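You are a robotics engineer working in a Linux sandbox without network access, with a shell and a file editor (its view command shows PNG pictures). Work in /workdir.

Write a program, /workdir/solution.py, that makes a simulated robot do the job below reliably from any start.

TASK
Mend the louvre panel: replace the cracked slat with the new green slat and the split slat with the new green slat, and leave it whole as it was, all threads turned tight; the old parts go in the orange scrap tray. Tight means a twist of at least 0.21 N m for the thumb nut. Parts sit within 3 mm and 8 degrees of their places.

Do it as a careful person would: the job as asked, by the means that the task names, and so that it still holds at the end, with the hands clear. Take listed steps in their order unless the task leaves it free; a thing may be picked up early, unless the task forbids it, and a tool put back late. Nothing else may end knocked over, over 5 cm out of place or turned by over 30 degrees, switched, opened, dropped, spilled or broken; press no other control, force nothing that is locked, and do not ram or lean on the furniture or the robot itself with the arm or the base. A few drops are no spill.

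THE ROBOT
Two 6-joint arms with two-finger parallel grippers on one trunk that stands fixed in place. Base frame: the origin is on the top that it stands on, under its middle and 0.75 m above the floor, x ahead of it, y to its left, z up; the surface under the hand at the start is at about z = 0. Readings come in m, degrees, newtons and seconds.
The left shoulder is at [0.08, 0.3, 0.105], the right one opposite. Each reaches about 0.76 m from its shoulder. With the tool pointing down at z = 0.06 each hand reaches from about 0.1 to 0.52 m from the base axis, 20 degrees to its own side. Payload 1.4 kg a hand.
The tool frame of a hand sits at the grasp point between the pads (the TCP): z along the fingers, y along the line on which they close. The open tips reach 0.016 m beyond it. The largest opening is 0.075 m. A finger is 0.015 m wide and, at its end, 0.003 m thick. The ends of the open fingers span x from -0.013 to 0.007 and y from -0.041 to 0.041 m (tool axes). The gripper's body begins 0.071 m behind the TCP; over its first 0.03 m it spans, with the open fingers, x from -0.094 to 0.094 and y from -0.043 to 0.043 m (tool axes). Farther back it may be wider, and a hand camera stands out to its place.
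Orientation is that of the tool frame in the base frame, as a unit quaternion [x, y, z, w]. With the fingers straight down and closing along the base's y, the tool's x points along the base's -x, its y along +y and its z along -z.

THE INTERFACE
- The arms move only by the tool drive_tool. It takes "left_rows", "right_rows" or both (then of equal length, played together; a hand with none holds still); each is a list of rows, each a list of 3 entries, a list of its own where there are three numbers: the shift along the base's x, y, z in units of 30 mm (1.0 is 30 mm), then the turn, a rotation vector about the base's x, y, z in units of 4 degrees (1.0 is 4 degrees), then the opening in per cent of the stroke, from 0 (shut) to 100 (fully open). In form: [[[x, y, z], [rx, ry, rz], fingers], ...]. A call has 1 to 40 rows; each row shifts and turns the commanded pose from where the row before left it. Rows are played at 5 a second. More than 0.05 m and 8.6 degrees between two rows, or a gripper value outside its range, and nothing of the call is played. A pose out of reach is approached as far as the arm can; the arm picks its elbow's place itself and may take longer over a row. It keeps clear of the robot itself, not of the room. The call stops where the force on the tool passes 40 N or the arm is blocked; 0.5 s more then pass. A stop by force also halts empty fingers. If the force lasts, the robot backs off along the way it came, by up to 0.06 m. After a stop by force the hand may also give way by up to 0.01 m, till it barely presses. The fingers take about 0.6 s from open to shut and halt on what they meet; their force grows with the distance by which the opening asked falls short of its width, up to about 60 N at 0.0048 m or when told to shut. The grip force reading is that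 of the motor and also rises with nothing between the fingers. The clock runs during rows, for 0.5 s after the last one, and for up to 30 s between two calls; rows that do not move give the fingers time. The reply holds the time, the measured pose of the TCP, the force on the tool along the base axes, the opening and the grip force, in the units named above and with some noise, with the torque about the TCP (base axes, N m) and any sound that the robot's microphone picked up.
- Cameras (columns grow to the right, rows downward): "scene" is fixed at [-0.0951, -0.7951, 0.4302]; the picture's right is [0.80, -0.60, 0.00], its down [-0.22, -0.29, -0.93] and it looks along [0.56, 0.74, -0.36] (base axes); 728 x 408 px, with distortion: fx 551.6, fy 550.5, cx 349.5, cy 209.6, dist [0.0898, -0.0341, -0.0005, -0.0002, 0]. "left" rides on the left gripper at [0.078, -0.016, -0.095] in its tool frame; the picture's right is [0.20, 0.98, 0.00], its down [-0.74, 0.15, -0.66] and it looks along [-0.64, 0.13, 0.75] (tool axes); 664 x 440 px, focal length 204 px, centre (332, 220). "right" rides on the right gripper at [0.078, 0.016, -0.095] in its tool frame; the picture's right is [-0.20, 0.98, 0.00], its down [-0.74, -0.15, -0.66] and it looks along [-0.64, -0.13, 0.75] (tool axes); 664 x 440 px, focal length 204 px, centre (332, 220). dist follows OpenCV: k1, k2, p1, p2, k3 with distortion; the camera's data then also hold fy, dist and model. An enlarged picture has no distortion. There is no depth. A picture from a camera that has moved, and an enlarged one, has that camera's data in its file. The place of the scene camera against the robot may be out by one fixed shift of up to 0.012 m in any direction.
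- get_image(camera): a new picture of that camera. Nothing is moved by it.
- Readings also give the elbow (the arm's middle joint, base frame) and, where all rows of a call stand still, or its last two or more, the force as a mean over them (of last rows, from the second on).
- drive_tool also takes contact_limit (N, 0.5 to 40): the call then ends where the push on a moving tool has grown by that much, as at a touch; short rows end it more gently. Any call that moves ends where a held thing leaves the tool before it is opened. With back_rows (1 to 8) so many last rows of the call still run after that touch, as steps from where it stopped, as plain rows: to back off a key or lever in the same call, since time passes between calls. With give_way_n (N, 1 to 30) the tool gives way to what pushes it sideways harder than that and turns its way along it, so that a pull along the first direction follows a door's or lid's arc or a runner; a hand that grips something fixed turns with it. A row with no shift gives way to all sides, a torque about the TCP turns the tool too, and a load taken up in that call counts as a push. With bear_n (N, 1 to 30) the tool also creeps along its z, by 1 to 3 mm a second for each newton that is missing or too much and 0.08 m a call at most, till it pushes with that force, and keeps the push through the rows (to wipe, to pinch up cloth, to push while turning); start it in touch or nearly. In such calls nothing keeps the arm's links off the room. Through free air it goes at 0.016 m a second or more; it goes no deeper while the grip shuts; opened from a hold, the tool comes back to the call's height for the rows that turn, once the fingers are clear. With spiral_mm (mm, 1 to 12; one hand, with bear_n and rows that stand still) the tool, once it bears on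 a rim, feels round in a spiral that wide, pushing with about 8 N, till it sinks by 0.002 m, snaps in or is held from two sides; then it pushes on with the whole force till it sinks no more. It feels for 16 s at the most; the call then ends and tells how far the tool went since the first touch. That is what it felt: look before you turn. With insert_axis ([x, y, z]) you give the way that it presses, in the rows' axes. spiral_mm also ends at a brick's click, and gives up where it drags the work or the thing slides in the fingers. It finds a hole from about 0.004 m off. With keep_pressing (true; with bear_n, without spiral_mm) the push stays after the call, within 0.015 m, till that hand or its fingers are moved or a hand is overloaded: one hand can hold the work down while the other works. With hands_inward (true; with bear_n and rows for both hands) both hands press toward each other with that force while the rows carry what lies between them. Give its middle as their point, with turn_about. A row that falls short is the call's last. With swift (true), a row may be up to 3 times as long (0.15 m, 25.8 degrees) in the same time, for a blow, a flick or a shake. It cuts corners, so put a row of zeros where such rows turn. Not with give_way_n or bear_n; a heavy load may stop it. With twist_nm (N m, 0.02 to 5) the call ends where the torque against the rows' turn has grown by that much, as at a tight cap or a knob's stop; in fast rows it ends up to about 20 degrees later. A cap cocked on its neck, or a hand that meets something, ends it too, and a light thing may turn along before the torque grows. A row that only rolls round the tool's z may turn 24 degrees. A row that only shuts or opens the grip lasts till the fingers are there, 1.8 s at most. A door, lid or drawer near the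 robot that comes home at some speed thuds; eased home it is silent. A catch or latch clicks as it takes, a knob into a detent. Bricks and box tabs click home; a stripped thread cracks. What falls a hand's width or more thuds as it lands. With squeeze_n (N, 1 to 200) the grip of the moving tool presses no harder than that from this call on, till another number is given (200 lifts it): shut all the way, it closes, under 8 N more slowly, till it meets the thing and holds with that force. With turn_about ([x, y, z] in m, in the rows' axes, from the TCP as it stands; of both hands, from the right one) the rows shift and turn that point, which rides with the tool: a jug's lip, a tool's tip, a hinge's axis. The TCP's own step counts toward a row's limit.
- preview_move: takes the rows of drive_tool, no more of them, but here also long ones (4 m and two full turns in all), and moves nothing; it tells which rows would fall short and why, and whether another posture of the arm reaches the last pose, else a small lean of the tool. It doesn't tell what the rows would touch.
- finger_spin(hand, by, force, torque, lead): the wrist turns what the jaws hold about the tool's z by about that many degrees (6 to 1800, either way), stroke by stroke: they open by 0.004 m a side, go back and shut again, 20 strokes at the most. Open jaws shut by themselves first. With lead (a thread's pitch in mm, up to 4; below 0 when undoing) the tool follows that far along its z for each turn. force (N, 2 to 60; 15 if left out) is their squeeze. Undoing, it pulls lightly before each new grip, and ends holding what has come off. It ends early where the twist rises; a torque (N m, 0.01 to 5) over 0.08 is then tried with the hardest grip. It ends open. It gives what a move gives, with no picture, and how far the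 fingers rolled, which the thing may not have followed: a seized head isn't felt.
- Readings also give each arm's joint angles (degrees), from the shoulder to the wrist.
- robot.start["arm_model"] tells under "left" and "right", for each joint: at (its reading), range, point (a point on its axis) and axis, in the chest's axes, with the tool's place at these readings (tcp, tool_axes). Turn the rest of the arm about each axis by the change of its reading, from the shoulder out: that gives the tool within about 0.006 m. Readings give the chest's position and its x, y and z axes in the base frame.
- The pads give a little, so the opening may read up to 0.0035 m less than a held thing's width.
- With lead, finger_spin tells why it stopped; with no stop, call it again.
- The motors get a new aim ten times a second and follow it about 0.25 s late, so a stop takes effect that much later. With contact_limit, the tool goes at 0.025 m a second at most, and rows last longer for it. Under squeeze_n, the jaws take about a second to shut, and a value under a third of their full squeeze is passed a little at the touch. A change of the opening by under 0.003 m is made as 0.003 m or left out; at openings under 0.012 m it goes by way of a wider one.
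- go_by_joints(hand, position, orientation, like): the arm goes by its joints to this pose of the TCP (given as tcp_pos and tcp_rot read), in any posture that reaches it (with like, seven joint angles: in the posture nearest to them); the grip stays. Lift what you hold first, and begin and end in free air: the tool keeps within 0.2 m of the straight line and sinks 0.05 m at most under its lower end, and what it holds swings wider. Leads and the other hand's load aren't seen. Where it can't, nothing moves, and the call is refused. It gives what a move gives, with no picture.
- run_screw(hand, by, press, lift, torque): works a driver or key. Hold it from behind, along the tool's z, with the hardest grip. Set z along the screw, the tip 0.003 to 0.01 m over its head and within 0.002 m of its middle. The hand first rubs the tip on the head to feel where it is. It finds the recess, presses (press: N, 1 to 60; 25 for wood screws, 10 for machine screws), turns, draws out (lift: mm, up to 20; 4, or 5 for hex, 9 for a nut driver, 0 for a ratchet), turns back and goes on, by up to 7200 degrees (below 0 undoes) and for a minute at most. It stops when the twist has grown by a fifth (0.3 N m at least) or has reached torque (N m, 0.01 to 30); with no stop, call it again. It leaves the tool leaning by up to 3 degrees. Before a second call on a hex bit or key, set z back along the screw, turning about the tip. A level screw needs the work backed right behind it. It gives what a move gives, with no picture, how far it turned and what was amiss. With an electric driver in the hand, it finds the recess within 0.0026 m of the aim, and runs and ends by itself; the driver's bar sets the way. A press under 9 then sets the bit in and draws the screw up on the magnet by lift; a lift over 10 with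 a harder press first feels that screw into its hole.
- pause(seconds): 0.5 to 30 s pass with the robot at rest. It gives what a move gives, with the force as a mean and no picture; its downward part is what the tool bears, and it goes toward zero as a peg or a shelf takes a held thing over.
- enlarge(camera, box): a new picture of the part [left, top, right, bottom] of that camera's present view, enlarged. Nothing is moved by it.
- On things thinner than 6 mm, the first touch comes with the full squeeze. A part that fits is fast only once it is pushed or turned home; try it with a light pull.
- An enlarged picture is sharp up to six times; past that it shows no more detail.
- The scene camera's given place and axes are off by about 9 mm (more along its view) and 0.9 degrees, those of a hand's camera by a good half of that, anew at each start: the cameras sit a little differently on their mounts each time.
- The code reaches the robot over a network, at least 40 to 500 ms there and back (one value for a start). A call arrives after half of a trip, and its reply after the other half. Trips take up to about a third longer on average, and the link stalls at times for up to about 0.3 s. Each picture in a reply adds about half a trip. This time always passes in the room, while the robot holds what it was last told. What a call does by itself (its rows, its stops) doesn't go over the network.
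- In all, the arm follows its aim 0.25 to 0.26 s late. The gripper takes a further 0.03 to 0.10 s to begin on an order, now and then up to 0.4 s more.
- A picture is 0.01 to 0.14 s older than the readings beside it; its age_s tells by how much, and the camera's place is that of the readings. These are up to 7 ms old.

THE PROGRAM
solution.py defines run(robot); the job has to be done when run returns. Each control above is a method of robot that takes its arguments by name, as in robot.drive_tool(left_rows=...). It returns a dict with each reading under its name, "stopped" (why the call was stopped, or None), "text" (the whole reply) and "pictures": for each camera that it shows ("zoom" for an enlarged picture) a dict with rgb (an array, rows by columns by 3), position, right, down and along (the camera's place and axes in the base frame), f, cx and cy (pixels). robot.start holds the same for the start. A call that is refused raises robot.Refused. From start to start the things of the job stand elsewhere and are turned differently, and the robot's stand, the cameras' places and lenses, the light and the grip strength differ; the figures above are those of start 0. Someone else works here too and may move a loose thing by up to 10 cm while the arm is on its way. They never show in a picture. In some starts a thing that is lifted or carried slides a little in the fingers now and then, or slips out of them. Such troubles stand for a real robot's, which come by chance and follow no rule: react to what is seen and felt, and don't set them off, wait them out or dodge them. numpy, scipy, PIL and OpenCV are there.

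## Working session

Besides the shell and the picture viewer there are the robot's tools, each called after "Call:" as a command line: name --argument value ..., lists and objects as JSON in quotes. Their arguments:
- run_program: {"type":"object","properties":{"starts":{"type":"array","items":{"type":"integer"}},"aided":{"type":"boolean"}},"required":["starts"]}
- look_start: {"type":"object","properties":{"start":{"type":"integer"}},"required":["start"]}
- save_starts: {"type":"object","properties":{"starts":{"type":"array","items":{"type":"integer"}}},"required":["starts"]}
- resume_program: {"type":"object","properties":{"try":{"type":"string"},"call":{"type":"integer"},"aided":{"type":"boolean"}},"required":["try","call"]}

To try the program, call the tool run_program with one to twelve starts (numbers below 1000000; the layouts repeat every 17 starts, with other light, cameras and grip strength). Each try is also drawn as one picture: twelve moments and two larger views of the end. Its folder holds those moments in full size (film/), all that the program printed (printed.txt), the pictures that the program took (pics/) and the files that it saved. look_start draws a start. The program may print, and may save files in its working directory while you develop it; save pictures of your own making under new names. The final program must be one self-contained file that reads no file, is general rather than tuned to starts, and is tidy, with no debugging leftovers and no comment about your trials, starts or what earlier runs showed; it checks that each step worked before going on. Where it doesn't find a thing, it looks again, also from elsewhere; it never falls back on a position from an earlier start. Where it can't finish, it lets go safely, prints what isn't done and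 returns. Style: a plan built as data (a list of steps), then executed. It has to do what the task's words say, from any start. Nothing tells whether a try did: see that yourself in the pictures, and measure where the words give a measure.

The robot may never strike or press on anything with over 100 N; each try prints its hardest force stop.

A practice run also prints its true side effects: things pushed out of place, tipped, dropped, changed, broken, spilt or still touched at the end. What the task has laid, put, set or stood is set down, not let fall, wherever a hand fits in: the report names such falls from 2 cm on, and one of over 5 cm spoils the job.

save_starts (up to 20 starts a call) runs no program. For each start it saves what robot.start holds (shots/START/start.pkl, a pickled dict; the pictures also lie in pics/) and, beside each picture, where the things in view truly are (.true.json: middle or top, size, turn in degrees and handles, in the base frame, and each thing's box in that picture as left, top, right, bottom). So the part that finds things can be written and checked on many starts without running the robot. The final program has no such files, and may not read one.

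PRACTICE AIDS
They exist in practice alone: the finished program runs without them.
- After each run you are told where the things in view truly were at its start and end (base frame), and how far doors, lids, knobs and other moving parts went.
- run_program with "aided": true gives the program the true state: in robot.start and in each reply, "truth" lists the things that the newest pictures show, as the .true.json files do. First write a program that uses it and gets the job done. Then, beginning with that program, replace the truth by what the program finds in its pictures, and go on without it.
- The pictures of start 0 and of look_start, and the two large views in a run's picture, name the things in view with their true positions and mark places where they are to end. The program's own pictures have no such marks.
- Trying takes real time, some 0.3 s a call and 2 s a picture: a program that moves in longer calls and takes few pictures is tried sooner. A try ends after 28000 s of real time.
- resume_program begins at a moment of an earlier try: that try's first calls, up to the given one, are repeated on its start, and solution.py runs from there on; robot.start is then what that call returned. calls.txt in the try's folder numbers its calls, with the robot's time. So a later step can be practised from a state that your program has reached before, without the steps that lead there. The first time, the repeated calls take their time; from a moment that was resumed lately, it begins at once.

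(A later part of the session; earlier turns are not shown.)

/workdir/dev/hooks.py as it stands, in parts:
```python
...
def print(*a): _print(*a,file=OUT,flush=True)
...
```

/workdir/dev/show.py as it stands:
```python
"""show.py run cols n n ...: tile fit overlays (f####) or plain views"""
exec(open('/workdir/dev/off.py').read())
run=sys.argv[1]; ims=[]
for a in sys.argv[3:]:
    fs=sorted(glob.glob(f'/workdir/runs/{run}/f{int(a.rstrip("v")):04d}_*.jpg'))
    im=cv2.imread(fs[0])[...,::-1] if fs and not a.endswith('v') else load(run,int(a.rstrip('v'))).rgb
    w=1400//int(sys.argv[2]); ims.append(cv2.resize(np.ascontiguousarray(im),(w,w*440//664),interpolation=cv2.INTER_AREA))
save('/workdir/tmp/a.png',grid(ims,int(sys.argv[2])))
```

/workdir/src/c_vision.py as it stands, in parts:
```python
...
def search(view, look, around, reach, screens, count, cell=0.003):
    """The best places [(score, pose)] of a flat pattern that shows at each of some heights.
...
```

Call:
run_program --starts '[108,111,114,115,116,117,118,119,120,121,125,128]' --aided true

```text
start 108: the program ran to its end; ended at 2074 s after 1229 calls; force stops 0; side effects: none; picture: runs/029_start108/film.png
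truly, at the start (base frame, m): green louvre frame middle [0.338, -0.181, 0.025], turned -96.0 degrees; green slat middle [0.343, -0.081, 0.021], turned -96.0 degrees; green slat middle [0.335, 0.213, 0.03], turned -80.0 degrees; green slat middle [0.335, -0.16, 0.021], turned -96.0 degrees; green slat middle [0.331, -0.2, 0.021], turned -96.0 degrees; green slat middle [0.346, 0.152, 0.03], turned -80.0 degrees; green slat middle [0.322, -0.28, 0.021], turned -96.0 degrees; cover strip middle [0.243, -0.171, 0.032], turned -96.0 degrees; cover strip middle [0.422, -0.189, 0.032], turned -96.0 degrees; thumb nut middle [0.243, -0.171, 0.044], turned -96.0 degrees; thumb nut middle [0.422, -0.189, 0.044], turned -96.0 degrees; cracked slat middle [0.339, -0.12, 0.021], turned -96.0 degrees; split slat middle [0.326, -0.24, 0.021], turned -96.0 degrees; orange scrap tray top [0.313, 0.358, 0.004], turned -91.0 degrees; orange scrap tray middle [0.313, 0.358, 0.015], turned -91.0 degrees; slat rest middle [0.34, 0.182, 0.012], turned -80.0 degrees
truly, at the end (base frame, m): green louvre frame middle [0.336, -0.177, 0.025], turned -98.0 degrees; green slat middle [0.344, -0.077, 0.021], turned -98.0 degrees; green slat middle [0.324, -0.237, 0.021], turned -97.0 degrees; green slat middle [0.333, -0.157, 0.021], turned -98.0 degrees; green slat middle [0.328, -0.196, 0.021], turned -98.0 degrees; green slat middle [0.338, -0.117, 0.021], turned -97.0 degrees; green slat middle [0.319, -0.276, 0.021], turned -97.0 degrees; cover strip middle [0.242, -0.165, 0.032], turned -98.0 degrees; cover strip middle [0.42, -0.189, 0.032], turned -98.0 degrees; thumb nut middle [0.242, -0.165, 0.044], turned 41.0 degrees; thumb nut middle [0.42, -0.189, 0.044], turned 47.0 degrees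; cracked slat middle [0.313, 0.395, 0.012], turned -91.0 degrees; split slat middle [0.314, 0.335, 0.012], turned -91.0 degrees; orange scrap tray top [0.313, 0.362, 0.004], turned -91.0 degrees; orange scrap tray middle [0.313, 0.362, 0.015], turned -91.0 degrees; desk fan speed dial middle [0.467, 0.553, 0.047], turned to 0.0 degrees (shut 0.0, open 120.0)
truly, parts that move: desk fan speed dial turns from 0 (shut) to 120 (open) degrees: 0 at the start, 0 to 0 on the way, 0 at the end; mosquito heater switch turns from -7 (shut) to 7 (open) degrees: -7 at the start, -7 to -7 on the way, -7 at the end
4 a nut slipped out of the fingers 136
11 a slat cannot be got hold of 756

start 111: the program ran to its end; ended at 1523 s after 996 calls; force stops 0; side effects: none; picture: runs/029_start111/film.png
truly, at the start (base frame, m): green louvre frame middle [0.359, -0.177, 0.025], turned -80.0 degrees; green slat middle [0.337, -0.079, 0.021], turned -80.0 degrees; green slat middle [0.318, 0.214, 0.03], turned -85.0 degrees; green slat middle [0.35, -0.158, 0.021], turned -80.0 degrees; green slat middle [0.357, -0.198, 0.021], turned -80.0 degrees; green slat middle [0.323, 0.152, 0.03], turned -85.0 degrees; green slat middle [0.37, -0.277, 0.021], turned -80.0 degrees; cover strip middle [0.264, -0.193, 0.032], turned -80.0 degrees; cover strip middle [0.442, -0.163, 0.032], turned -80.0 degrees; thumb nut middle [0.264, -0.193, 0.044], turned -80.0 degrees; thumb nut middle [0.442, -0.163, 0.044], turned -80.0 degrees; cracked slat middle [0.343, -0.119, 0.021], turned -80.0 degrees; split slat middle [0.363, -0.237, 0.021], turned -80.0 degrees; orange scrap tray top [0.322, 0.362, 0.004], turned -86.0 degrees; orange scrap tray middle [0.322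, 0.362, 0.015], turned -86.0 degrees; slat rest middle [0.321, 0.183, 0.012], turned -85.0 degrees
truly, at the end (base frame, m): green louvre frame middle [0.357, -0.176, 0.025], turned -83.0 degrees; green slat middle [0.34, -0.077, 0.021], turned -83.0 degrees; green slat middle [0.36, -0.236, 0.021], turned -83.0 degrees; green slat middle [0.348, -0.156, 0.021], turned -83.0 degrees; green slat middle [0.354, -0.196, 0.021], turned -83.0 degrees; green slat middle [0.344, -0.117, 0.021], turned -83.0 degrees; green slat middle [0.365, -0.275, 0.021], turned -83.0 degrees; cover strip middle [0.263, -0.187, 0.032], turned -83.0 degrees; cover strip middle [0.442, -0.165, 0.032], turned -83.0 degrees; thumb nut middle [0.263, -0.188, 0.044], turned 78.0 degrees; thumb nut middle [0.441, -0.165, 0.044], turned 74.0 degrees; cracked slat middle [0.315, 0.406, 0.012], turned -90.0 degrees; split slat middle [0.308, 0.342, 0.012], turned -92.0 degrees; orange scrap tray top [0.309, 0.367, 0.004], turned -90.0 degrees; orange scrap tray middle [0.309, 0.367, 0.015], turned -90.0 degrees; desk fan speed dial middle [0.467, 0.553, 0.047], turned to 0.0 degrees (shut 0.0, open 120.0)
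truly, parts that move: desk fan speed dial turns from 0 (shut) to 120 (open) degrees: 0 at the start, 0 to 0 on the way, 0 at the end; mosquito heater switch turns from -7 (shut) to 7 (open) degrees: -7 at the start, -7 to -7 on the way, -7 at the end

start 114: the program ran to its end; ended at 1417 s after 942 calls; force stops 0; side effects: none; picture: runs/029_start114/film.png
truly, at the start (base frame, m): green louvre frame middle [0.328, -0.19, 0.025], turned -92.0 degrees; green slat middle [0.326, -0.09, 0.021], turned -92.0 degrees; green slat middle [0.32, 0.225, 0.03], turned -97.0 degrees; green slat middle [0.323, -0.17, 0.021], turned -92.0 degrees; green slat middle [0.321, -0.21, 0.021], turned -92.0 degrees; green slat middle [0.312, 0.164, 0.03], turned -97.0 degrees; green slat middle [0.318, -0.29, 0.021], turned -92.0 degrees; cover strip middle [0.232, -0.186, 0.032], turned -92.0 degrees; cover strip middle [0.412, -0.194, 0.032], turned -92.0 degrees; thumb nut middle [0.232, -0.186, 0.044], turned -92.0 degrees; thumb nut middle [0.412, -0.194, 0.044], turned -92.0 degrees; cracked slat middle [0.325, -0.13, 0.021], turned -92.0 degrees; split slat middle [0.319, -0.25, 0.021], turned -92.0 degrees; orange scrap tray top [0.32, 0.37, 0.004], turned -90.0 degrees; orange scrap tray middle [0.32, 0.37, 0.015], turned -90.0 degrees; slat rest middle [0.316, 0.194, 0.012], turned -97.0 degrees
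truly, at the end (base frame, m): green louvre frame middle [0.325, -0.19, 0.025], turned -93.0 degrees; green slat middle [0.326, -0.089, 0.021], turned -93.0 degrees; green slat middle [0.318, -0.249, 0.021], turned -93.0 degrees; green slat middle [0.321, -0.169, 0.021], turned -93.0 degrees; green slat middle [0.319, -0.209, 0.021], turned -93.0 degrees; green slat middle [0.324, -0.13, 0.021], turned -93.0 degrees; green slat middle [0.315, -0.289, 0.021], turned -93.0 degrees; cover strip middle [0.231, -0.184, 0.032], turned -93.0 degrees; cover strip middle [0.411, -0.194, 0.032], turned -93.0 degrees; thumb nut middle [0.23, -0.185, 0.044], turned 58.0 degrees; thumb nut middle [0.41, -0.194, 0.044], turned 60.0 degrees; cracked slat middle [0.324, 0.399, 0.012], turned -92.0 degrees; split slat middle [0.322, 0.346, 0.012], turned -88.0 degrees; orange scrap tray top [0.32, 0.372, 0.004], turned -90.0 degrees; orange scrap tray middle [0.32, 0.372, 0.015], turned -90.0 degrees; slat rest middle [0.316, 0.194, 0.012], turned -97.0 degrees
truly, parts that move: mosquito heater switch turns from -7 (shut) to 7 (open) degrees: -7 at the start, -7 to -7 on the way, -7 at the end; desk fan speed dial turns from 0 (shut) to 120 (open) degrees: 0 at the start, 0 to 0 on the way, 0 at the end

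start 115: the program ran to its end; ended at 1488 s after 946 calls; force stops 0; side effects: none; picture: runs/029_start115/film.png
truly, at the start (base frame, m): green louvre frame middle [0.306, -0.168, 0.025], turned -103.0 degrees; green slat middle [0.324, -0.07, 0.021], turned -103.0 degrees; green slat middle [0.269, 0.233, 0.03], turned -96.0 degrees; green slat middle [0.306, -0.148, 0.021], turned -103.0 degrees; green slat middle [0.296, -0.187, 0.021], turned -103.0 degrees; green slat middle [0.262, 0.171, 0.03], turned -96.0 degrees; green slat middle [0.278, -0.264, 0.021], turned -103.0 degrees; cover strip middle [0.213, -0.146, 0.032], turned -103.0 degrees; cover strip middle [0.389, -0.188, 0.032], turned -103.0 degrees; thumb nut middle [0.213, -0.146, 0.044], turned -103.0 degrees; thumb nut middle [0.389, -0.188, 0.044], turned -103.0 degrees; cracked slat middle [0.315, -0.109, 0.021], turned -103.0 degrees; split slat middle [0.287, -0.225, 0.021], turned -103.0 degrees; orange scrap tray top [0.27, 0.37, 0.004], turned -90.0 degrees; louvre leaflet middle [0.57, -0.285, 0.133], turned -90.0 degrees; orange scrap tray middle [0.27, 0.37, 0.015], turned -90.0 degrees
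truly, at the end (base frame, m): green louvre frame middle [0.308, -0.166, 0.025], turned -104.0 degrees; green slat middle [0.327, -0.067, 0.021], turned -104.0 degrees; green slat middle [0.289, -0.223, 0.021], turned -104.0 degrees; green slat middle [0.307, -0.145, 0.021], turned -104.0 degrees; green slat middle [0.298, -0.184, 0.021], turned -104.0 degrees; green slat middle [0.317, -0.107, 0.021], turned -104.0 degrees; green slat middle [0.279, -0.261, 0.021], turned -104.0 degrees; cover strip middle [0.215, -0.144, 0.032], turned -104.0 degrees; cover strip middle [0.39, -0.186, 0.032], turned -104.0 degrees; thumb nut middle [0.215, -0.143, 0.044], turned 46.0 degrees; thumb nut middle [0.39, -0.186, 0.044], turned 38.0 degrees; cracked slat middle [0.268, 0.403, 0.012], turned -88.0 degrees; split slat middle [0.272, 0.34, 0.012], turned -91.0 degrees; orange scrap tray top [0.27, 0.37, 0.004], turned -90.0 degrees; orange scrap tray middle [0.27, 0.37, 0.015], turned -90.0 degrees; desk fan speed dial middle [0.417, 0.553, 0.047], turned to 0.0 degrees (shut 0.0, open 120.0)
truly, parts that move: desk fan speed dial turns from 0 (shut) to 120 (open) degrees: 0 at the start, 0 to 0 on the way, 0 at the end; mosquito heater switch turns from -7 (shut) to 7 (open) degrees: -7 at the start, -7 to -7 on the way, -7 at the end

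start 116: the program ran to its end; ended at 1532 s after 968 calls; force stops 0; side effects: none; picture: runs/029_start116/film.png
truly, at the start (base frame, m): green louvre frame middle [0.362, -0.183, 0.025], turned -84.0 degrees; green slat middle [0.346, -0.084, 0.021], turned -84.0 degrees; green slat middle [0.32, 0.211, 0.03], turned -78.0 degrees; green slat middle [0.354, -0.163, 0.021], turned -84.0 degrees; green slat middle [0.359, -0.203, 0.021], turned -84.0 degrees; green slat middle [0.333, 0.151, 0.03], turned -78.0 degrees; green slat middle [0.367, -0.283, 0.021], turned -84.0 degrees; cover strip middle [0.267, -0.193, 0.032], turned -84.0 degrees; cover strip middle [0.446, -0.174, 0.032], turned -84.0 degrees; thumb nut middle [0.267, -0.193, 0.044], turned -84.0 degrees; thumb nut middle [0.446, -0.174, 0.044], turned -84.0 degrees; cracked slat middle [0.35, -0.124, 0.021], turned -84.0 degrees; split slat middle [0.363, -0.243, 0.021], turned -84.0 degrees; orange scrap tray top [0.32, 0.37, 0.004], turned -90.0 degrees; orange scrap tray middle [0.32, 0.37, 0.015], turned -90.0 degrees; slat rest middle [0.327, 0.181, 0.012], turned -78.0 degrees
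truly, at the end (base frame, m): green louvre frame middle [0.361, -0.182, 0.025], turned -84.0 degrees; green slat middle [0.345, -0.083, 0.021], turned -84.0 degrees; green slat middle [0.362, -0.242, 0.021], turned -84.0 degrees; green slat middle [0.354, -0.162, 0.021], turned -84.0 degrees; green slat middle [0.358, -0.202, 0.021], turned -84.0 degrees; green slat middle [0.349, -0.123, 0.021], turned -84.0 degrees; green slat middle [0.367, -0.282, 0.021], turned -84.0 degrees; cover strip middle [0.266, -0.193, 0.032], turned -84.0 degrees; cover strip middle [0.445, -0.173, 0.032], turned -84.0 degrees; thumb nut middle [0.266, -0.193, 0.044], turned 80.0 degrees; thumb nut middle [0.445, -0.173, 0.044], turned 78.0 degrees; cracked slat middle [0.324, 0.41, 0.012], turned -91.0 degrees; split slat middle [0.319, 0.349, 0.012], turned -91.0 degrees; orange scrap tray top [0.32, 0.378, 0.004], turned -90.0 degrees; orange scrap tray middle [0.32, 0.378, 0.015], turned -90.0 degrees; desk fan speed dial middle [0.467, 0.553, 0.047], turned to 0.0 degrees (shut 0.0, open 120.0)
truly, parts that move: desk fan speed dial turns from 0 (shut) to 120 (open) degrees: 0 at the start, 0 to 0 on the way, 0 at the end; mosquito heater switch turns from -7 (shut) to 7 (open) degrees: -7 at the start, -7 to -7 on the way, -7 at the end

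start 117: the program ran to its end; ended at 1655 s after 947 calls; force stops 0; side effects: none; picture: runs/029_start117/film.png
truly, at the start (base frame, m): green louvre frame middle [0.361, -0.185, 0.025], turned -96.0 degrees; green slat middle [0.366, -0.085, 0.021], turned -96.0 degrees; green slat middle [0.34, 0.222, 0.03], turned -85.0 degrees; green slat middle [0.358, -0.164, 0.021], turned -96.0 degrees; green slat middle [0.353, -0.204, 0.021], turned -96.0 degrees; green slat middle [0.346, 0.16, 0.03], turned -85.0 degrees; green slat middle [0.345, -0.284, 0.021], turned -96.0 degrees; cover strip middle [0.266, -0.175, 0.032], turned -96.0 degrees; cover strip middle [0.445, -0.194, 0.032], turned -96.0 degrees; thumb nut middle [0.266, -0.175, 0.044], turned -96.0 degrees; thumb nut middle [0.445, -0.194, 0.044], turned -96.0 degrees; cracked slat middle [0.362, -0.124, 0.021], turned -96.0 degrees; split slat middle [0.349, -0.244, 0.021], turned -96.0 degrees; orange scrap tray top [0.311, 0.365, 0.004], turned -93.0 degrees; orange scrap tray middle [0.311, 0.365, 0.015], turned -93.0 degrees; slat rest middle [0.343, 0.191, 0.012], turned -85.0 degrees
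truly, at the end (base frame, m): green louvre frame middle [0.362, -0.184, 0.025], turned -96.0 degrees; green slat middle [0.367, -0.084, 0.021], turned -96.0 degrees; green slat middle [0.351, -0.243, 0.021], turned -96.0 degrees; green slat middle [0.359, -0.163, 0.021], turned -96.0 degrees; green slat middle [0.355, -0.203, 0.021], turned -96.0 degrees; green slat middle [0.363, -0.124, 0.021], turned -96.0 degrees; green slat middle [0.347, -0.283, 0.021], turned -96.0 degrees; cover strip middle [0.267, -0.174, 0.032], turned -96.0 degrees; cover strip middle [0.447, -0.192, 0.032], turned -96.0 degrees; thumb nut middle [0.267, -0.174, 0.044], turned 53.0 degrees; thumb nut middle [0.446, -0.192, 0.044], turned 56.0 degrees; cracked slat middle [0.313, 0.4, 0.012], turned -92.0 degrees; split slat middle [0.309, 0.338, 0.012], turned -94.0 degrees; orange scrap tray top [0.311, 0.367, 0.004], turned -93.0 degrees; orange scrap tray middle [0.311, 0.367, 0.015], turned -93.0 degrees; desk fan speed dial middle [0.467, 0.553, 0.047], turned to 0.0 degrees (shut 0.0, open 120.0)
truly, parts that move: desk fan speed dial turns from 0 (shut) to 120 (open) degrees: 0 at the start, 0 to 0 on the way, 0 at the end; mosquito heater switch turns from -7 (shut) to 7 (open) degrees: -7 at the start, -7 to -7 on the way, -7 at the end

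start 118: the program ran to its end; ended at 1491 s after 952 calls; force stops 0; side effects: none; picture: runs/029_start118/film.png
truly, at the start (base frame, m): green louvre frame middle [0.339, -0.185, 0.025], turned -95.0 degrees; green slat middle [0.343, -0.085, 0.021], turned -95.0 degrees; green slat middle [0.313, 0.2, 0.03], turned -91.0 degrees; green slat middle [0.336, -0.165, 0.021], turned -95.0 degrees; green slat middle [0.332, -0.205, 0.021], turned -95.0 degrees; green slat middle [0.311, 0.138, 0.03], turned -91.0 degrees; green slat middle [0.325, -0.284, 0.021], turned -95.0 degrees; cover strip middle [0.244, -0.177, 0.032], turned -95.0 degrees; cover strip middle [0.424, -0.193, 0.032], turned -95.0 degrees; thumb nut middle [0.244, -0.177, 0.044], turned -95.0 degrees; thumb nut middle [0.424, -0.193, 0.044], turned -95.0 degrees; cracked slat middle [0.339, -0.125, 0.021], turned -95.0 degrees; split slat middle [0.329, -0.244, 0.021], turned -95.0 degrees; orange scrap tray top [0.331, 0.352, 0.004], turned -90.0 degrees; orange scrap tray middle [0.331, 0.352, 0.015], turned -90.0 degrees; slat rest middle [0.312, 0.169, 0.012], turned -91.0 degrees
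truly, at the end (base frame, m): green louvre frame middle [0.338, -0.183, 0.025], turned -94.0 degrees; green slat middle [0.341, -0.083, 0.021], turned -94.0 degrees; green slat middle [0.329, -0.243, 0.021], turned -94.0 degrees; green slat middle [0.334, -0.163, 0.021], turned -94.0 degrees; green slat middle [0.331, -0.203, 0.021], turned -94.0 degrees; green slat middle [0.338, -0.123, 0.021], turned -94.0 degrees; green slat middle [0.325, -0.283, 0.021], turned -94.0 degrees; cover strip middle [0.243, -0.177, 0.032], turned -94.0 degrees; cover strip middle [0.422, -0.19, 0.032], turned -94.0 degrees; thumb nut middle [0.243, -0.176, 0.044], turned 59.0 degrees; thumb nut middle [0.422, -0.189, 0.044], turned 62.0 degrees; cracked slat middle [0.331, 0.386, 0.012], turned -91.0 degrees; split slat middle [0.33, 0.322, 0.012], turned -91.0 degrees; orange scrap tray top [0.33, 0.353, 0.004], turned -90.0 degrees; orange scrap tray middle [0.33, 0.353, 0.015], turned -90.0 degrees; desk fan speed dial middle [0.467, 0.553, 0.047], turned to 0.0 degrees (shut 0.0, open 120.0)
truly, parts that move: desk fan speed dial turns from 0 (shut) to 120 (open) degrees: 0 at the start, 0 to 0 on the way, 0 at the end; mosquito heater switch turns from -7 (shut) to 7 (open) degrees: -7 at the start, -7 to -7 on the way, -7 at the end

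start 119: the program ran to its end; ended at 1769 s after 944 calls; force stops 0; side effects: none; picture: runs/029_start119/film.png
truly, at the start (base frame, m): green louvre frame middle [0.359, -0.162, 0.025], turned -83.0 degrees; green slat middle [0.342, -0.063, 0.021], turned -83.0 degrees; green slat middle [0.333, 0.21, 0.03], turned -104.0 degrees; green slat middle [0.352, -0.143, 0.021], turned -83.0 degrees; green slat middle [0.356, -0.182, 0.021], turned -83.0 degrees; green slat middle [0.318, 0.15, 0.03], turned -104.0 degrees; green slat middle [0.366, -0.262, 0.021], turned -83.0 degrees; cover strip middle [0.265, -0.173, 0.032], turned -83.0 degrees; cover strip middle [0.443, -0.152, 0.032], turned -83.0 degrees; thumb nut middle [0.265, -0.173, 0.044], turned -83.0 degrees; thumb nut middle [0.443, -0.152, 0.044], turned -83.0 degrees; cracked slat middle [0.347, -0.103, 0.021], turned -83.0 degrees; split slat middle [0.361, -0.222, 0.021], turned -83.0 degrees; orange scrap tray top [0.326, 0.365, 0.004], turned -92.0 degrees; orange scrap tray middle [0.326, 0.365, 0.015], turned -92.0 degrees; slat rest middle [0.326, 0.18, 0.012], turned -104.0 degrees
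truly, at the end (base frame, m): green louvre frame middle [0.358, -0.161, 0.025], turned -84.0 degrees; green slat middle [0.342, -0.062, 0.021], turned -84.0 degrees; green slat middle [0.358, -0.222, 0.021], turned -84.0 degrees; green slat middle [0.35, -0.142, 0.021], turned -84.0 degrees; green slat middle [0.354, -0.182, 0.021], turned -84.0 degrees; green slat middle [0.347, -0.102, 0.021], turned -84.0 degrees; green slat middle [0.363, -0.261, 0.021], turned -84.0 degrees; cover strip middle [0.263, -0.17, 0.032], turned -84.0 degrees; cover strip middle [0.442, -0.152, 0.032], turned -84.0 degrees; thumb nut middle [0.263, -0.171, 0.044], turned 74.0 degrees; thumb nut middle [0.442, -0.153, 0.044], turned 75.0 degrees; cracked slat middle [0.327, 0.4, 0.012], turned -92.0 degrees; split slat middle [0.323, 0.339, 0.012], turned -94.0 degrees; orange scrap tray top [0.326, 0.367, 0.004], turned -92.0 degrees; orange scrap tray middle [0.326, 0.367, 0.015], turned -92.0 degrees; desk fan speed dial middle [0.467, 0.553, 0.047], turned to 0.0 degrees (shut 0.0, open 120.0)
truly, parts that move: desk fan speed dial turns from 0 (shut) to 120 (open) degrees: 0 at the start, 0 to 0 on the way, 0 at the end; mosquito heater switch turns from -7 (shut) to 7 (open) degrees: -7 at the start, -7 to -7 on the way, -7 at the end

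start 120: the program ran to its end; ended at 1618 s after 992 calls; force stops 0; side effects: none; picture: runs/029_start120/film.png
truly, at the start (base frame, m): green louvre frame middle [0.373, -0.184, 0.025], turned -91.0 degrees; green slat middle [0.368, -0.084, 0.021], turned -91.0 degrees; green slat middle [0.33, 0.204, 0.03], turned -77.0 degrees; green slat middle [0.367, -0.164, 0.021], turned -91.0 degrees; green slat middle [0.367, -0.204, 0.021], turned -91.0 degrees; green slat middle [0.344, 0.144, 0.03], turned -77.0 degrees; green slat middle [0.366, -0.284, 0.021], turned -91.0 degrees; cover strip middle [0.277, -0.183, 0.032], turned -91.0 degrees; cover strip middle [0.457, -0.185, 0.032], turned -91.0 degrees; thumb nut middle [0.277, -0.183, 0.044], turned -91.0 degrees; thumb nut middle [0.457, -0.185, 0.044], turned -91.0 degrees; cracked slat middle [0.368, -0.124, 0.021], turned -91.0 degrees; split slat middle [0.366, -0.244, 0.021], turned -91.0 degrees; orange scrap tray top [0.329, 0.368, 0.004], turned -88.0 degrees; orange scrap tray middle [0.329, 0.368, 0.015], turned -88.0 degrees; slat rest middle [0.337, 0.174, 0.012], turned -77.0 degrees
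truly, at the end (base frame, m): green louvre frame middle [0.37, -0.181, 0.025], turned -91.0 degrees; green slat middle [0.367, -0.081, 0.021], turned -91.0 degrees; green slat middle [0.364, -0.241, 0.021], turned -91.0 degrees; green slat middle [0.365, -0.161, 0.021], turned -91.0 degrees; green slat middle [0.365, -0.201, 0.021], turned -91.0 degrees; green slat middle [0.366, -0.122, 0.021], turned -91.0 degrees; green slat middle [0.363, -0.281, 0.021], turned -91.0 degrees; cover strip middle [0.275, -0.179, 0.032], turned -91.0 degrees; cover strip middle [0.455, -0.183, 0.032], turned -91.0 degrees; thumb nut middle [0.275, -0.18, 0.044], turned 68.0 degrees; thumb nut middle [0.455, -0.183, 0.044], turned 56.0 degrees; cracked slat middle [0.329, 0.399, 0.012], turned -88.0 degrees; split slat middle [0.329, 0.343, 0.012], turned -88.0 degrees; orange scrap tray top [0.329, 0.369, 0.004], turned -88.0 degrees; orange scrap tray middle [0.329, 0.369, 0.015], turned -88.0 degrees; desk fan speed dial middle [0.467, 0.553, 0.047], turned to 0.0 degrees (shut 0.0, open 120.0)
truly, parts that move: desk fan speed dial turns from 0 (shut) to 120 (open) degrees: 0 at the start, 0 to 0 on the way, 0 at the end; mosquito heater switch turns from -7 (shut) to 7 (open) degrees: -7 at the start, -7 to -7 on the way, -7 at the end

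start 121: the program ran to its end; ended at 1562 s after 1022 calls; force stops 0; side effects: none; picture: runs/029_start121/film.png
truly, at the start (base frame, m): green louvre frame middle [0.352, -0.173, 0.025], turned -88.0 degrees; green slat middle [0.342, -0.073, 0.021], turned -88.0 degrees; green slat middle [0.319, 0.219, 0.03], turned -80.0 degrees; green slat middle [0.345, -0.153, 0.021], turned -88.0 degrees; green slat middle [0.347, -0.193, 0.021], turned -88.0 degrees; green slat middle [0.33, 0.158, 0.03], turned -80.0 degrees; green slat middle [0.35, -0.273, 0.021], turned -88.0 degrees; cover strip middle [0.256, -0.176, 0.032], turned -88.0 degrees; cover strip middle [0.436, -0.169, 0.032], turned -88.0 degrees; thumb nut middle [0.256, -0.176, 0.044], turned -88.0 degrees; thumb nut middle [0.436, -0.169, 0.044], turned -88.0 degrees; cracked slat middle [0.344, -0.113, 0.021], turned -88.0 degrees; split slat middle [0.348, -0.233, 0.021], turned -88.0 degrees; orange scrap tray top [0.334, 0.365, 0.004], turned -90.0 degrees; orange scrap tray middle [0.334, 0.365, 0.015], turned -90.0 degrees; slat rest middle [0.325, 0.188, 0.012], turned -80.0 degrees
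truly, at the end (base frame, m): green louvre frame middle [0.348, -0.172, 0.025], turned -90.0 degrees; green slat middle [0.342, -0.072, 0.021], turned -90.0 degrees; green slat middle [0.343, -0.232, 0.021], turned -90.0 degrees; green slat middle [0.343, -0.152, 0.021], turned -90.0 degrees; green slat middle [0.343, -0.192, 0.021], turned -89.0 degrees; green slat middle [0.343, -0.112, 0.021], turned -90.0 degrees; green slat middle [0.344, -0.272, 0.021], turned -89.0 degrees; cover strip middle [0.252, -0.172, 0.032], turned -89.0 degrees; cover strip middle [0.432, -0.172, 0.032], turned -90.0 degrees; thumb nut middle [0.252, -0.173, 0.044], turned 69.0 degrees; thumb nut middle [0.432, -0.171, 0.044], turned 67.0 degrees; cracked slat middle [0.335, 0.402, 0.012], turned -92.0 degrees; split slat middle [0.332, 0.342, 0.012], turned -92.0 degrees; orange scrap tray top [0.334, 0.372, 0.004], turned -90.0 degrees; orange scrap tray middle [0.334, 0.372, 0.015], turned -90.0 degrees; slat rest middle [0.325, 0.188, 0.012], turned -80.0 degrees
truly, parts that move: desk fan speed dial turns from 0 (shut) to 120 (open) degrees: 0 at the start, 0 to 0 on the way, 0 at the end; mosquito heater switch turns from -7 (shut) to 7 (open) degrees: -7 at the start, -7 to -7 on the way, -7 at the end
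13 a strip slipped out of the fingers 624

start 125: the program ran to its end; ended at 1689 s after 1129 calls; force stops 0; side effects: none; picture: runs/029_start125/film.png
truly, at the start (base frame, m): green louvre frame middle [0.338, -0.181, 0.025], turned -96.0 degrees; green slat middle [0.343, -0.081, 0.021], turned -96.0 degrees; green slat middle [0.335, 0.213, 0.03], turned -80.0 degrees; green slat middle [0.335, -0.16, 0.021], turned -96.0 degrees; green slat middle [0.331, -0.2, 0.021], turned -96.0 degrees; green slat middle [0.346, 0.152, 0.03], turned -80.0 degrees; green slat middle [0.322, -0.28, 0.021], turned -96.0 degrees; cover strip middle [0.243, -0.171, 0.032], turned -96.0 degrees; cover strip middle [0.422, -0.189, 0.032], turned -96.0 degrees; thumb nut middle [0.243, -0.171, 0.044], turned -96.0 degrees; thumb nut middle [0.422, -0.189, 0.044], turned -96.0 degrees; cracked slat middle [0.339, -0.12, 0.021], turned -96.0 degrees; split slat middle [0.326, -0.24, 0.021], turned -96.0 degrees; orange scrap tray top [0.313, 0.358, 0.004], turned -91.0 degrees; orange scrap tray middle [0.313, 0.358, 0.015], turned -91.0 degrees; slat rest middle [0.34, 0.182, 0.012], turned -80.0 degrees
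truly, at the end (base frame, m): green louvre frame middle [0.343, -0.17, 0.025], turned -98.0 degrees; green slat middle [0.351, -0.07, 0.021], turned -98.0 degrees; green slat middle [0.33, -0.228, 0.021], turned -98.0 degrees; green slat middle [0.34, -0.149, 0.021], turned -98.0 degrees; green slat middle [0.335, -0.189, 0.021], turned -98.0 degrees; green slat middle [0.345, -0.109, 0.021], turned -98.0 degrees; green slat middle [0.324, -0.268, 0.021], turned -98.0 degrees; cover strip middle [0.248, -0.156, 0.032], turned -98.0 degrees; cover strip middle [0.427, -0.181, 0.032], turned -98.0 degrees; thumb nut middle [0.248, -0.157, 0.044], turned 52.0 degrees; thumb nut middle [0.427, -0.181, 0.044], turned 51.0 degrees; cracked slat middle [0.315, 0.393, 0.012], turned -91.0 degrees; split slat middle [0.314, 0.328, 0.012], turned -92.0 degrees; orange scrap tray top [0.313, 0.36, 0.004], turned -91.0 degrees; orange scrap tray middle [0.313, 0.36, 0.015], turned -91.0 degrees; desk fan speed dial middle [0.467, 0.553, 0.047], turned to 0.0 degrees (shut 0.0, open 120.0)
truly, parts that move: desk fan speed dial turns from 0 (shut) to 120 (open) degrees: 0 at the start, 0 to 0 on the way, 0 at the end; mosquito heater switch turns from -7 (shut) to 7 (open) degrees: -7 at the start, -7 to -7 on the way, -7 at the end

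start 128: the program ran to its end; ended at 1551 s after 1020 calls; force stops 0; side effects: none; picture: runs/029_start128/film.png
truly, at the start (base frame, m): green louvre frame middle [0.359, -0.177, 0.025], turned -80.0 degrees; green slat middle [0.337, -0.079, 0.021], turned -80.0 degrees; green slat middle [0.318, 0.214, 0.03], turned -85.0 degrees; green slat middle [0.35, -0.158, 0.021], turned -80.0 degrees; green slat middle [0.357, -0.198, 0.021], turned -80.0 degrees; green slat middle [0.323, 0.152, 0.03], turned -85.0 degrees; green slat middle [0.37, -0.277, 0.021], turned -80.0 degrees; cover strip middle [0.264, -0.193, 0.032], turned -80.0 degrees; cover strip middle [0.442, -0.163, 0.032], turned -80.0 degrees; thumb nut middle [0.264, -0.193, 0.044], turned -80.0 degrees; thumb nut middle [0.442, -0.163, 0.044], turned -80.0 degrees; cracked slat middle [0.343, -0.119, 0.021], turned -80.0 degrees; split slat middle [0.363, -0.237, 0.021], turned -80.0 degrees; orange scrap tray top [0.322, 0.362, 0.004], turned -86.0 degrees; orange scrap tray middle [0.322, 0.362, 0.015], turned -86.0 degrees; slat rest middle [0.321, 0.183, 0.012], turned -85.0 degrees
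truly, at the end (base frame, m): green louvre frame middle [0.358, -0.176, 0.025], turned -80.0 degrees; green slat middle [0.335, -0.079, 0.021], turned -80.0 degrees; green slat middle [0.362, -0.236, 0.021], turned -80.0 degrees; green slat middle [0.348, -0.158, 0.021], turned -80.0 degrees; green slat middle [0.355, -0.197, 0.021], turned -80.0 degrees; green slat middle [0.342, -0.118, 0.021], turned -80.0 degrees; green slat middle [0.369, -0.276, 0.021], turned -80.0 degrees; cover strip middle [0.263, -0.192, 0.032], turned -80.0 degrees; cover strip middle [0.441, -0.162, 0.032], turned -80.0 degrees; thumb nut middle [0.263, -0.193, 0.044], turned 90.0 degrees; thumb nut middle [0.441, -0.162, 0.044], turned 61.0 degrees; cracked slat middle [0.323, 0.398, 0.012], turned -86.0 degrees; split slat middle [0.326, 0.333, 0.012], turned -87.0 degrees; orange scrap tray top [0.321, 0.364, 0.004], turned -86.0 degrees; orange scrap tray middle [0.321, 0.364, 0.015], turned -86.0 degrees; desk fan speed dial middle [0.467, 0.553, 0.047], turned to 0.0 degrees (shut 0.0, open 120.0)
truly, parts that move: desk fan speed dial turns from 0 (shut) to 120 (open) degrees: 0 at the start, 0 to 0 on the way, 0 at the end; mosquito heater switch turns from -7 (shut) to 7 (open) degrees: -7 at the start, -7 to -7 on the way, -7 at the end
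```

```bash
cd /workdir && python3 - <<'E'
import glob,re
for f in sorted(glob.glob('runs/029_*/out.txt')):
    c=[int(re.search(r'call (\d+)',l).group(1)) for l in open(f) if l.startswith('===')]
    print(f[14:17],' '.join('%3d'%(b-a) for a,b in zip(c,c[1:])))
E
grep -v "stops so far" runs/029_start108/out.txt | awk '/=== step 11/{p=1} /=== step 12/{p=0} p' | head -60 | cut -c1-190
```

```text
108  25   2  21   6 133  93  33  35  74  77  74 281  18  55  46  43  86  40  86   1
111  25   2  21   6  90 101  33  34  74  59  85  56  18  76  49  43  86  61  76   1
114  25   2  21   6  89  91  35  33  93  58  69  57  18  45  46  60  75  41  77   1
115  25   2  21   8  89  88  33  33  87  62  72  58  18  48  46  44  90  44  77   1
116  25   2  21   6  87  96  35  33  72  58  93  80  18  47  48  41  81  42  82   1
117  25   2  21   6  88  98  34  35  73  57  79  56  18  46  46  64  80  42  76   1
118  25   2  21   8  89 104  35  34  78  60  74  60  18  54  47  44  81  44  73   1
119  25   2  21   6  90  95  33  33  75  56  72  78  18  49  46  44  85  42  73   1
120  25   2  21   6  94  98  35  38  73  57  91  62  18  52  48  72  79  45  75   1
121  25   2  21   8  90 105  34  33  74  56  89  54  18 121  47  43  80  45  76   1
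125  25   2  21   6  91  91  35  35  75  78  84 158  18  54  94  45  88  41  87   1
128  25   2  21   6  90  96  33  33  75  60  92  57  18  90  48  64  82  46  81   1
=== step 11 put in the second new slat: call 573, clock 870, real 1098
> choose_grip right ('slat', 'new 1') #573
  grip ('[-15.0 -12.7 15.1 | 40.00 -0.00 -0.00]', 0.016, 0) part [339.6 216.5 28.5 | -0.18 0.38 9.43]
> pick_up right ('slat', 'new 1') #573
> choose_grip right ('slat', 'new 1') #573
  grip ('[-15.0 -12.7 15.1 | 40.00 -0.00 -0.00]', 0.016, 0) part [339.6 216.5 28.5 | -0.18 0.38 9.43]
   fit [578, 580] 3 [334.7 222.6 27.7 | 5.08 0.13 9.58] moved [-3.8 6.8 -0.8 | 5.22 -0.68 0.17] 0.15
DEV seek [578, 580] [('0.033 0.36', '[335.8 227.5 19.8 | 3.87 -1.30 8.98]'), ('0.030 0.20', '[335.7 227.2 20.4 | 3.91 -1.14 8.96]'), ('0.021 0.07', '[346.5 230.5 17.9 | 3.41 2.51 10.89]')]
> look_for ('slat', 'new 1') #580
   fit [584] 3 [342.2 186.0 1.2 | 0.07 -0.17 9.63] moved [0.7 -0.6 1.2 | 0.05 -0.18 0.15] 0.85
> locate ('slat', 'new 1') #584
   fit [586, 589, 592] 3 [341.1 187.3 -1.8 | -0.02 -0.04 9.39] moved [-0.8 1.4 -1.8 | -0.02 -0.04 -0.24] 0.84
   fit [586, 589, 592] 5 [313.9 367.3 1.7 | -0.84 0.62 -0.77] moved [-0.1 -0.9 1.7 | -0.85 0.60 1.23] 0.76
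DEV seek [587, 590, 593] [('0.097 0.40', '[336.5 217.2 27.2 | 130.40 10.88 4.70]'), ('0.095 0.51', '[335.7 217.1 27.3 | -49.08 -4.11 8.81]'), ('0.093 0.34', '[335.2 217.0 27.2 | 130.48 10.88
  located ('slat', 'new 1') [336.5 217.2 27.2 | 0.76 0.27 9.45] in frame [-26.0 401.4 31.3 | 1.17 -0.28 14.43] []
> choose_grip right ('slat', 'new 1') #593
  grip ('[-15.0 -12.7 15.1 | 40.00 -0.00 -0.00]', 0.016, 0) part [336.5 217.2 27.2 | 0.76 0.27 9.45]
> pick_up right ('slat', 'new 1') #593
> choose_grip right ('slat', 'new 1') #593
  grip ('[-15.0 -12.7 15.1 | 40.00 -0.00 -0.00]', 0.016, 0) part [336.5 217.2 27.2 | 0.76 0.27 9.45]
   fit [597, 600] 3 [336.3 225.5 23.1 | 3.54 -0.73 9.28] moved [1.1 8.1 -4.2 | 2.68 -1.22 -0.15] 0.42
DEV seek [597, 600] [('0.039 0.39', '[324.1 225.2 19.9 | 3.58 -2.90 8.15]'), ('0.033 0.30', '[323.3 224.6 20.8 | 3.58 -1.76 8.74]'), ('0.031 0.27', '[338.3 226.5 21.9 | 3.71 -3.80 7.68]')]
> look_for ('slat', 'new 1') #600
   fit [604] 3 [342.2 186.2 1.1 | 0.02 -0.11 9.56] moved [0.9 -1.3 1.1 | 0.01 -0.11 0.17] 0.80
> locate ('slat', 'new 1') #604
   fit [606, 609, 612] 3 [340.8 187.0 -1.9 | -0.28 0.07 9.39] moved [-1.3 1.1 -1.9 | -0.27 0.09 -0.17] 0.84
   fit [606, 609, 612] 5 [314.0 367.5 -0.0 | -1.31 0.23 -0.84] moved [0.1 0.2 -0.0 | -1.31 0.22 -0.07] 0.77
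DEV seek [607, 610, 613] [('0.094 0.32', '[337.0 217.1 27.2 | -49.00 -4.12 8.82]'), ('0.093 0.36', '[336.9 217.1 27.1 | -49.00 -3.94 8.90]'), ('0.092 0.41', '[334.8 216.8 26.8 | 130.51 11.00
  located ('slat', 'new 1') [337.0 217.1 27.2 | 0.89 -0.01 9.44] in frame [-25.5 401.4 31.2 | 1.31 -0.55 14.42] []
> choose_grip right ('slat', 'new 1') #613
  grip ('[-15.0 -12.7 15.1 | 40.00 -0.00 -0.00]', 0.016, 0) part [337.0 217.1 27.2 | 0.89 -0.01 9.44]
> pick_up right ('slat', 'new 1') #613
> choose_grip right ('slat', 'new 1') #613
  grip ('[-15.0 -12.7 15.1 | 40.00 -0.00 -0.00]', 0.016, 0) part [337.0 217.1 27.2 | 0.89 -0.01 9.44]
   fit [617, 621] 3 [335.7 225.9 22.8 | 4.10 -1.63 8.60] moved [0.1 8.8 -4.5 | 3.07 -1.89 -0.83] 0.43
DEV seek [617, 621] [('0.038 0.37', '[322.5 226.3 18.3 | 4.10 -1.95 8.77]'), ('0.032 0.26', '[337.8 227.9 20.0 | 4.29 -4.19 7.53]'), ('0.029 0.27', '[337.1 227.6 20.2 | 4.25 -3.04 8.07]')]
> look_for ('slat', 'new 1') #621
   fit [625] 3 [342.3 186.1 1.4 | -0.02 -0.20 9.72] moved [1.3 -1.1 1.4 | -0.04 -0.20 0.33] 0.87
> locate ('slat', 'new 1') #625
   fit [627, 630, 633] 3 [340.7 187.0 -2.1 | -0.42 0.02 9.36] moved [-1.4 1.1 -2.1 | -0.42 0.06 -0.36] 0.78
   fit [627, 630, 633] 5 [314.2 367.4 0.1 | 0.04 -0.21 -0.99] moved [0.2 -0.1 0.1 | 0.04 -0.21 -0.14] 0.73
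DEV seek [628, 631, 634] [('0.095 0.32', '[337.0 217.3 26.4 | -48.65 -4.42 8.65]'), ('0.092 0.55', '[335.9 217.1 27.7 | -49.02 -5.17 8.35]'), ('0.088 0.35', '[334.8 216.8 26.1 | -48.95 -3.29
  located ('slat', 'new 1') [337.0 217.3 26.4 | 1.24 -0.34 9.42] in frame [-25.5 401.5 30.4 | 1.67 -0.87 14.40] []
> choose_grip right ('slat', 'new 1') #634
  grip ('[-15.0 -12.7 15.1 | 40.00 -0.00 -0.00]', 0.016, 0) part [337.0 217.3 26.4 | 1.24 -0.34 9.42]
> pick_up right ('slat', 'new 1') #634
> choose_grip right ('slat', 'new 1') #634
  grip ('[-15.0 -12.7 15.1 | 40.00 -0.00 -0.00]', 0.016, 0) part [337.0 217.3 26.4 | 1.24 -0.34 9.42]
   fit [638, 641] 3 [338.0 224.3 24.1 | 2.90 -0.65 9.29] moved [2.1 6.8 -2.4 | 1.62 -0.44 -0.13] 0.36
DEV seek [638, 641] [('0.028 0.39', '[338.0 225.2 22.4 | 2.81 0.10 9.64]'), ('0.027 0.24', '[327.5 223.3 22.7 | 2.87 -0.09 9.52]'), ('0.026 0.17', '[314.4 221.1 22.6 | 2.83 0.07 9.65]')]
> look_for ('slat', 'new 1') #641
   fit [645] 3 [342.5 186.1 1.1 | 0.08 -0.20 9.62] moved [1.6 -1.1 1.1 | 0.06 -0.21 0.27] 0.80
> locate ('slat', 'new 1') #645
   fit [647, 650, 653] 3 [341.0 186.6 -1.6 | 0.02 0.21 9.36] moved [-1.4 0.8 -1.6 | 0.04 0.20 -0.26] 0.81
   fit [647, 650, 653] 5 [314.3 366.7 1.2 | 0.04 0.30 -0.93] moved [0.1 -0.7 1.2 | 0.04 0.30 0.05] 0.56
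DEV seek [648, 651, 654] [('0.093 0.39', '[334.0 216.4 27.5 | -48.99 -4.33 8.69]'), ('0.093 0.35', '[334.0 216.4 27.7 | -49.00 -4.54 8.60]'), ('0.092 0.40', '[335.0 216.6 27.4 | -49.14 -3.72
  located ('slat', 'new 1') [334.0 216.4 27.5 | 0.89 -0.25 9.41] in frame [-28.4 400.4 31.5 | 1.32 -0.79 14.39] []
> choose_grip right ('slat', 'new 1') #654
  grip ('[-15.0 -12.7 15.1 | 40.00 -0.00 -0.00]', 0.016, 0) part [334.0 216.4 27.5 | 0.89 -0.25 9.41]
> pick_up right ('slat', 'new 1') #654
```

```bash
cd /workdir && python3 dev/show.py 029_start108 2 578v 578 580v 580 2>&1 | tail -3; awk '/^#57[4-9] /' runs/029_start108/log.txt | cut -c1-170; grep -v "stops so far" runs/029_start108/out.txt | awk '/TROUBLE a slat cannot/{p=1} /=== step 12/{p=0} p' | grep -v "^  grip\|choose_grip" | head -48 | cut -c1-170
```

```text
#574 t=871.9 right n=2 {} pos [ 254.1 -387.8  163.6] F [-0.1, 1.1, -0.2] T [-0.01, -0.01, -0.03] open 16.2 grip 0 
#575 t=873.3 left n=3 {} pos [311.9 334.8  93.1] F [0.4, -0.2, -0.6] T [0.01, 0.01, 0.01] open 53.1 grip 0 
#576 t=875.4 left n=7 {} pos [235.4 421.1 159. ] F [0.8, -0.4, 0.1] T [-0.02, -0.01, 0.02] open 53.1 grip 0 
#577 t=881.0 right n=24 {} pos [336.8 173.5 110.5] F [-1.6, -0.7, -0.3] T [-0.02, 0.0, -0.02] open 16.2 grip 0 
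#579 t=882.6 right n=3 {} pos [339.3 155.6  75.7] F [0.8, 1.4, 0.3] T [-0.02, 0.01, 0.01] open 16.2 grip 0 
TROUBLE a slat cannot be got hold of #756
   fit [759] 41 [329.1 -183.9 -0.2 | -0.05 -0.01 -5.14] moved [1.7 1.4 -0.2 | -0.05 -0.01 -0.15] 0.78
> pick_up right ('slat', 'new 1') #759
   fit [762, 765] 3 [336.4 224.6 23.8 | 3.82 -1.27 8.78] moved [2.5 7.2 -3.7 | 2.93 -1.69 -0.65] 0.40
DEV seek [762, 765] [('0.037 0.42', '[327.2 225.1 20.4 | 3.55 -1.04 9.17]'), ('0.032 0.37', '[336.4 225.9 21.7 | 3.80 -2.50 8.25]'), ('0.030 0.22', '[337.6 226.6 20.7 | 3
> look_for ('slat', 'new 1') #765
   fit [769] 3 [342.5 186.4 1.1 | 0.02 -0.17 9.68] moved [1.3 -1.1 1.1 | 0.00 -0.17 0.20] 0.84
> locate ('slat', 'new 1') #769
   fit [771, 774, 777] 3 [340.8 186.3 -1.3 | 0.11 0.14 9.33] moved [-1.6 0.2 -1.3 | 0.12 0.13 -0.35] 0.80
   fit [771, 774, 777] 5 [313.9 368.5 -0.4 | -0.43 0.31 -0.85] moved [-0.2 -0.8 -0.4 | -0.44 0.30 0.07] 0.59
DEV seek [772, 775, 778] [('0.093 0.76', '[335.4 216.7 28.5 | -49.26 -4.55 8.63]'), ('0.091 0.60', '[335.0 216.6 29.1 | -49.62 -4.77 8.60]'), ('0.091 0.65', '[335.0 216.7
  located ('slat', 'new 1') [335.4 216.7 28.5 | 0.62 -0.46 9.45] in frame [-29.5 399.5 29.1 | 0.70 -0.42 14.58] []
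> pick_up right ('slat', 'new 1') #778
   fit [782, 785] 3 [337.9 224.2 24.4 | 4.57 -2.06 8.19] moved [3.6 7.0 -4.2 | 3.79 -1.93 -1.26] 0.24
DEV seek [782, 785] [('0.042 0.39', '[324.9 226.2 17.3 | 4.02 -2.16 8.56]'), ('0.038 0.44', '[323.6 225.5 18.2 | 4.12 -2.35 8.43]'), ('0.032 0.43', '[340.1 228.0 18.6 | 4
> look_for ('slat', 'new 1') #785
   fit [789] 3 [342.1 186.1 1.2 | 0.06 -0.18 9.56] moved [1.2 -0.5 1.2 | 0.05 -0.18 0.23] 0.84
> locate ('slat', 'new 1') #789
   fit [791, 794, 797] 3 [341.0 187.0 -2.1 | -0.23 0.02 9.37] moved [-0.9 1.1 -2.1 | -0.23 0.03 -0.18] 0.78
   fit [791, 794, 797] 5 [314.0 369.7 -1.7 | 0.19 0.23 -0.84] moved [0.1 1.2 -1.7 | 0.18 0.23 0.01] 0.69
DEV seek [792, 795, 798] [('0.093 0.44', '[336.0 216.9 27.2 | -48.91 -4.42 8.71]'), ('0.092 0.32', '[335.7 216.9 27.0 | -48.90 -4.12 8.84]'), ('0.091 0.34', '[336.9 217.1
  located ('slat', 'new 1') [336.0 216.9 27.2 | 0.97 -0.31 9.47] in frame [-29.0 399.8 27.7 | 1.04 -0.26 14.60] []
> pick_up right ('slat', 'new 1') #798
   fit [802, 805] 3 [337.5 223.4 25.4 | 2.72 -0.52 9.40] moved [2.5 6.1 -1.9 | 1.72 -0.35 -0.07] 0.66
   fit [802, 808] 3 [335.8 222.5 27.1 | 1.96 -0.55 9.50] moved [-1.8 -0.5 1.6 | -0.76 0.04 0.11] 0.64
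DEV gripped [1.9 -0.6 -0.2 | 0.04 0.43 0.19] 0.0051
> put_in ('slat', 1) #816
   fit [820, 819] 3 [302.1 -6.0 96.9 | 6.90 168.18 61.01] moved [0.4 -0.2 -7.5 | 0.01 1.13 -0.19] 0.98
DEV in hand [1.9 0.0 -0.2 | -0.00 0.43 -0.00] -> [2.3 -0.2 -7.7 | 0.01 1.56 -0.19] 0.98
   fit [823] 41 [329.0 -185.8 -1.0 | -0.35 0.31 -5.19] moved [0.1 -1.8 -1.0 | -0.36 0.29 -0.06] 0.71
   fit [825, 824] 3 [312.0 -250.8 73.3 | 5.71 162.83 59.02] moved [0.2 -0.0 1.2 | -0.01 0.27 -0.19] 0.98
DEV in hand [2.3 -0.2 -7.7 | 0.01 1.56 -0.19] -> [2.4 -0.0 -6.5 | -0.01 1.83 -0.19] 0.98
   fit [827] 41 [329.1 -186.0 -1.0 | -0.35 0.29 -5.20] moved [0.1 -0.2 -1.0 | -0.36 0.28 -0.01] 0.71
DEV seat [0.6 0.4 -0.6 | 0.37 -0.19 0.05] [-0.4 -0.9  4.2] [-0.04 -0.09 -0.03]
DEV seat [0.6 0.4 -0.6 | 0.37 -0.19 0.05] [-0.4 -0.9  4.2] [-0.04 -0.09 -0.03]
   fit [853] 44 [329.2 -184.6 0.2 | -0.16 0.17 -5.26] moved [-0.0 1.4 0.2 | -0.17 0.16 -0.06] 0.89
   fit [854] 3 [324.3 -244.7 21.4 | -0.24 0.16 -5.27] moved [0.5 -0.3 0.1 | -0.08 -0.01 -0.01] 0.93
DEV confirm ('slat', 'new 1') [0.5 -0.3 0.1 | -0.08 -0.01 -0.01] 0.93
```

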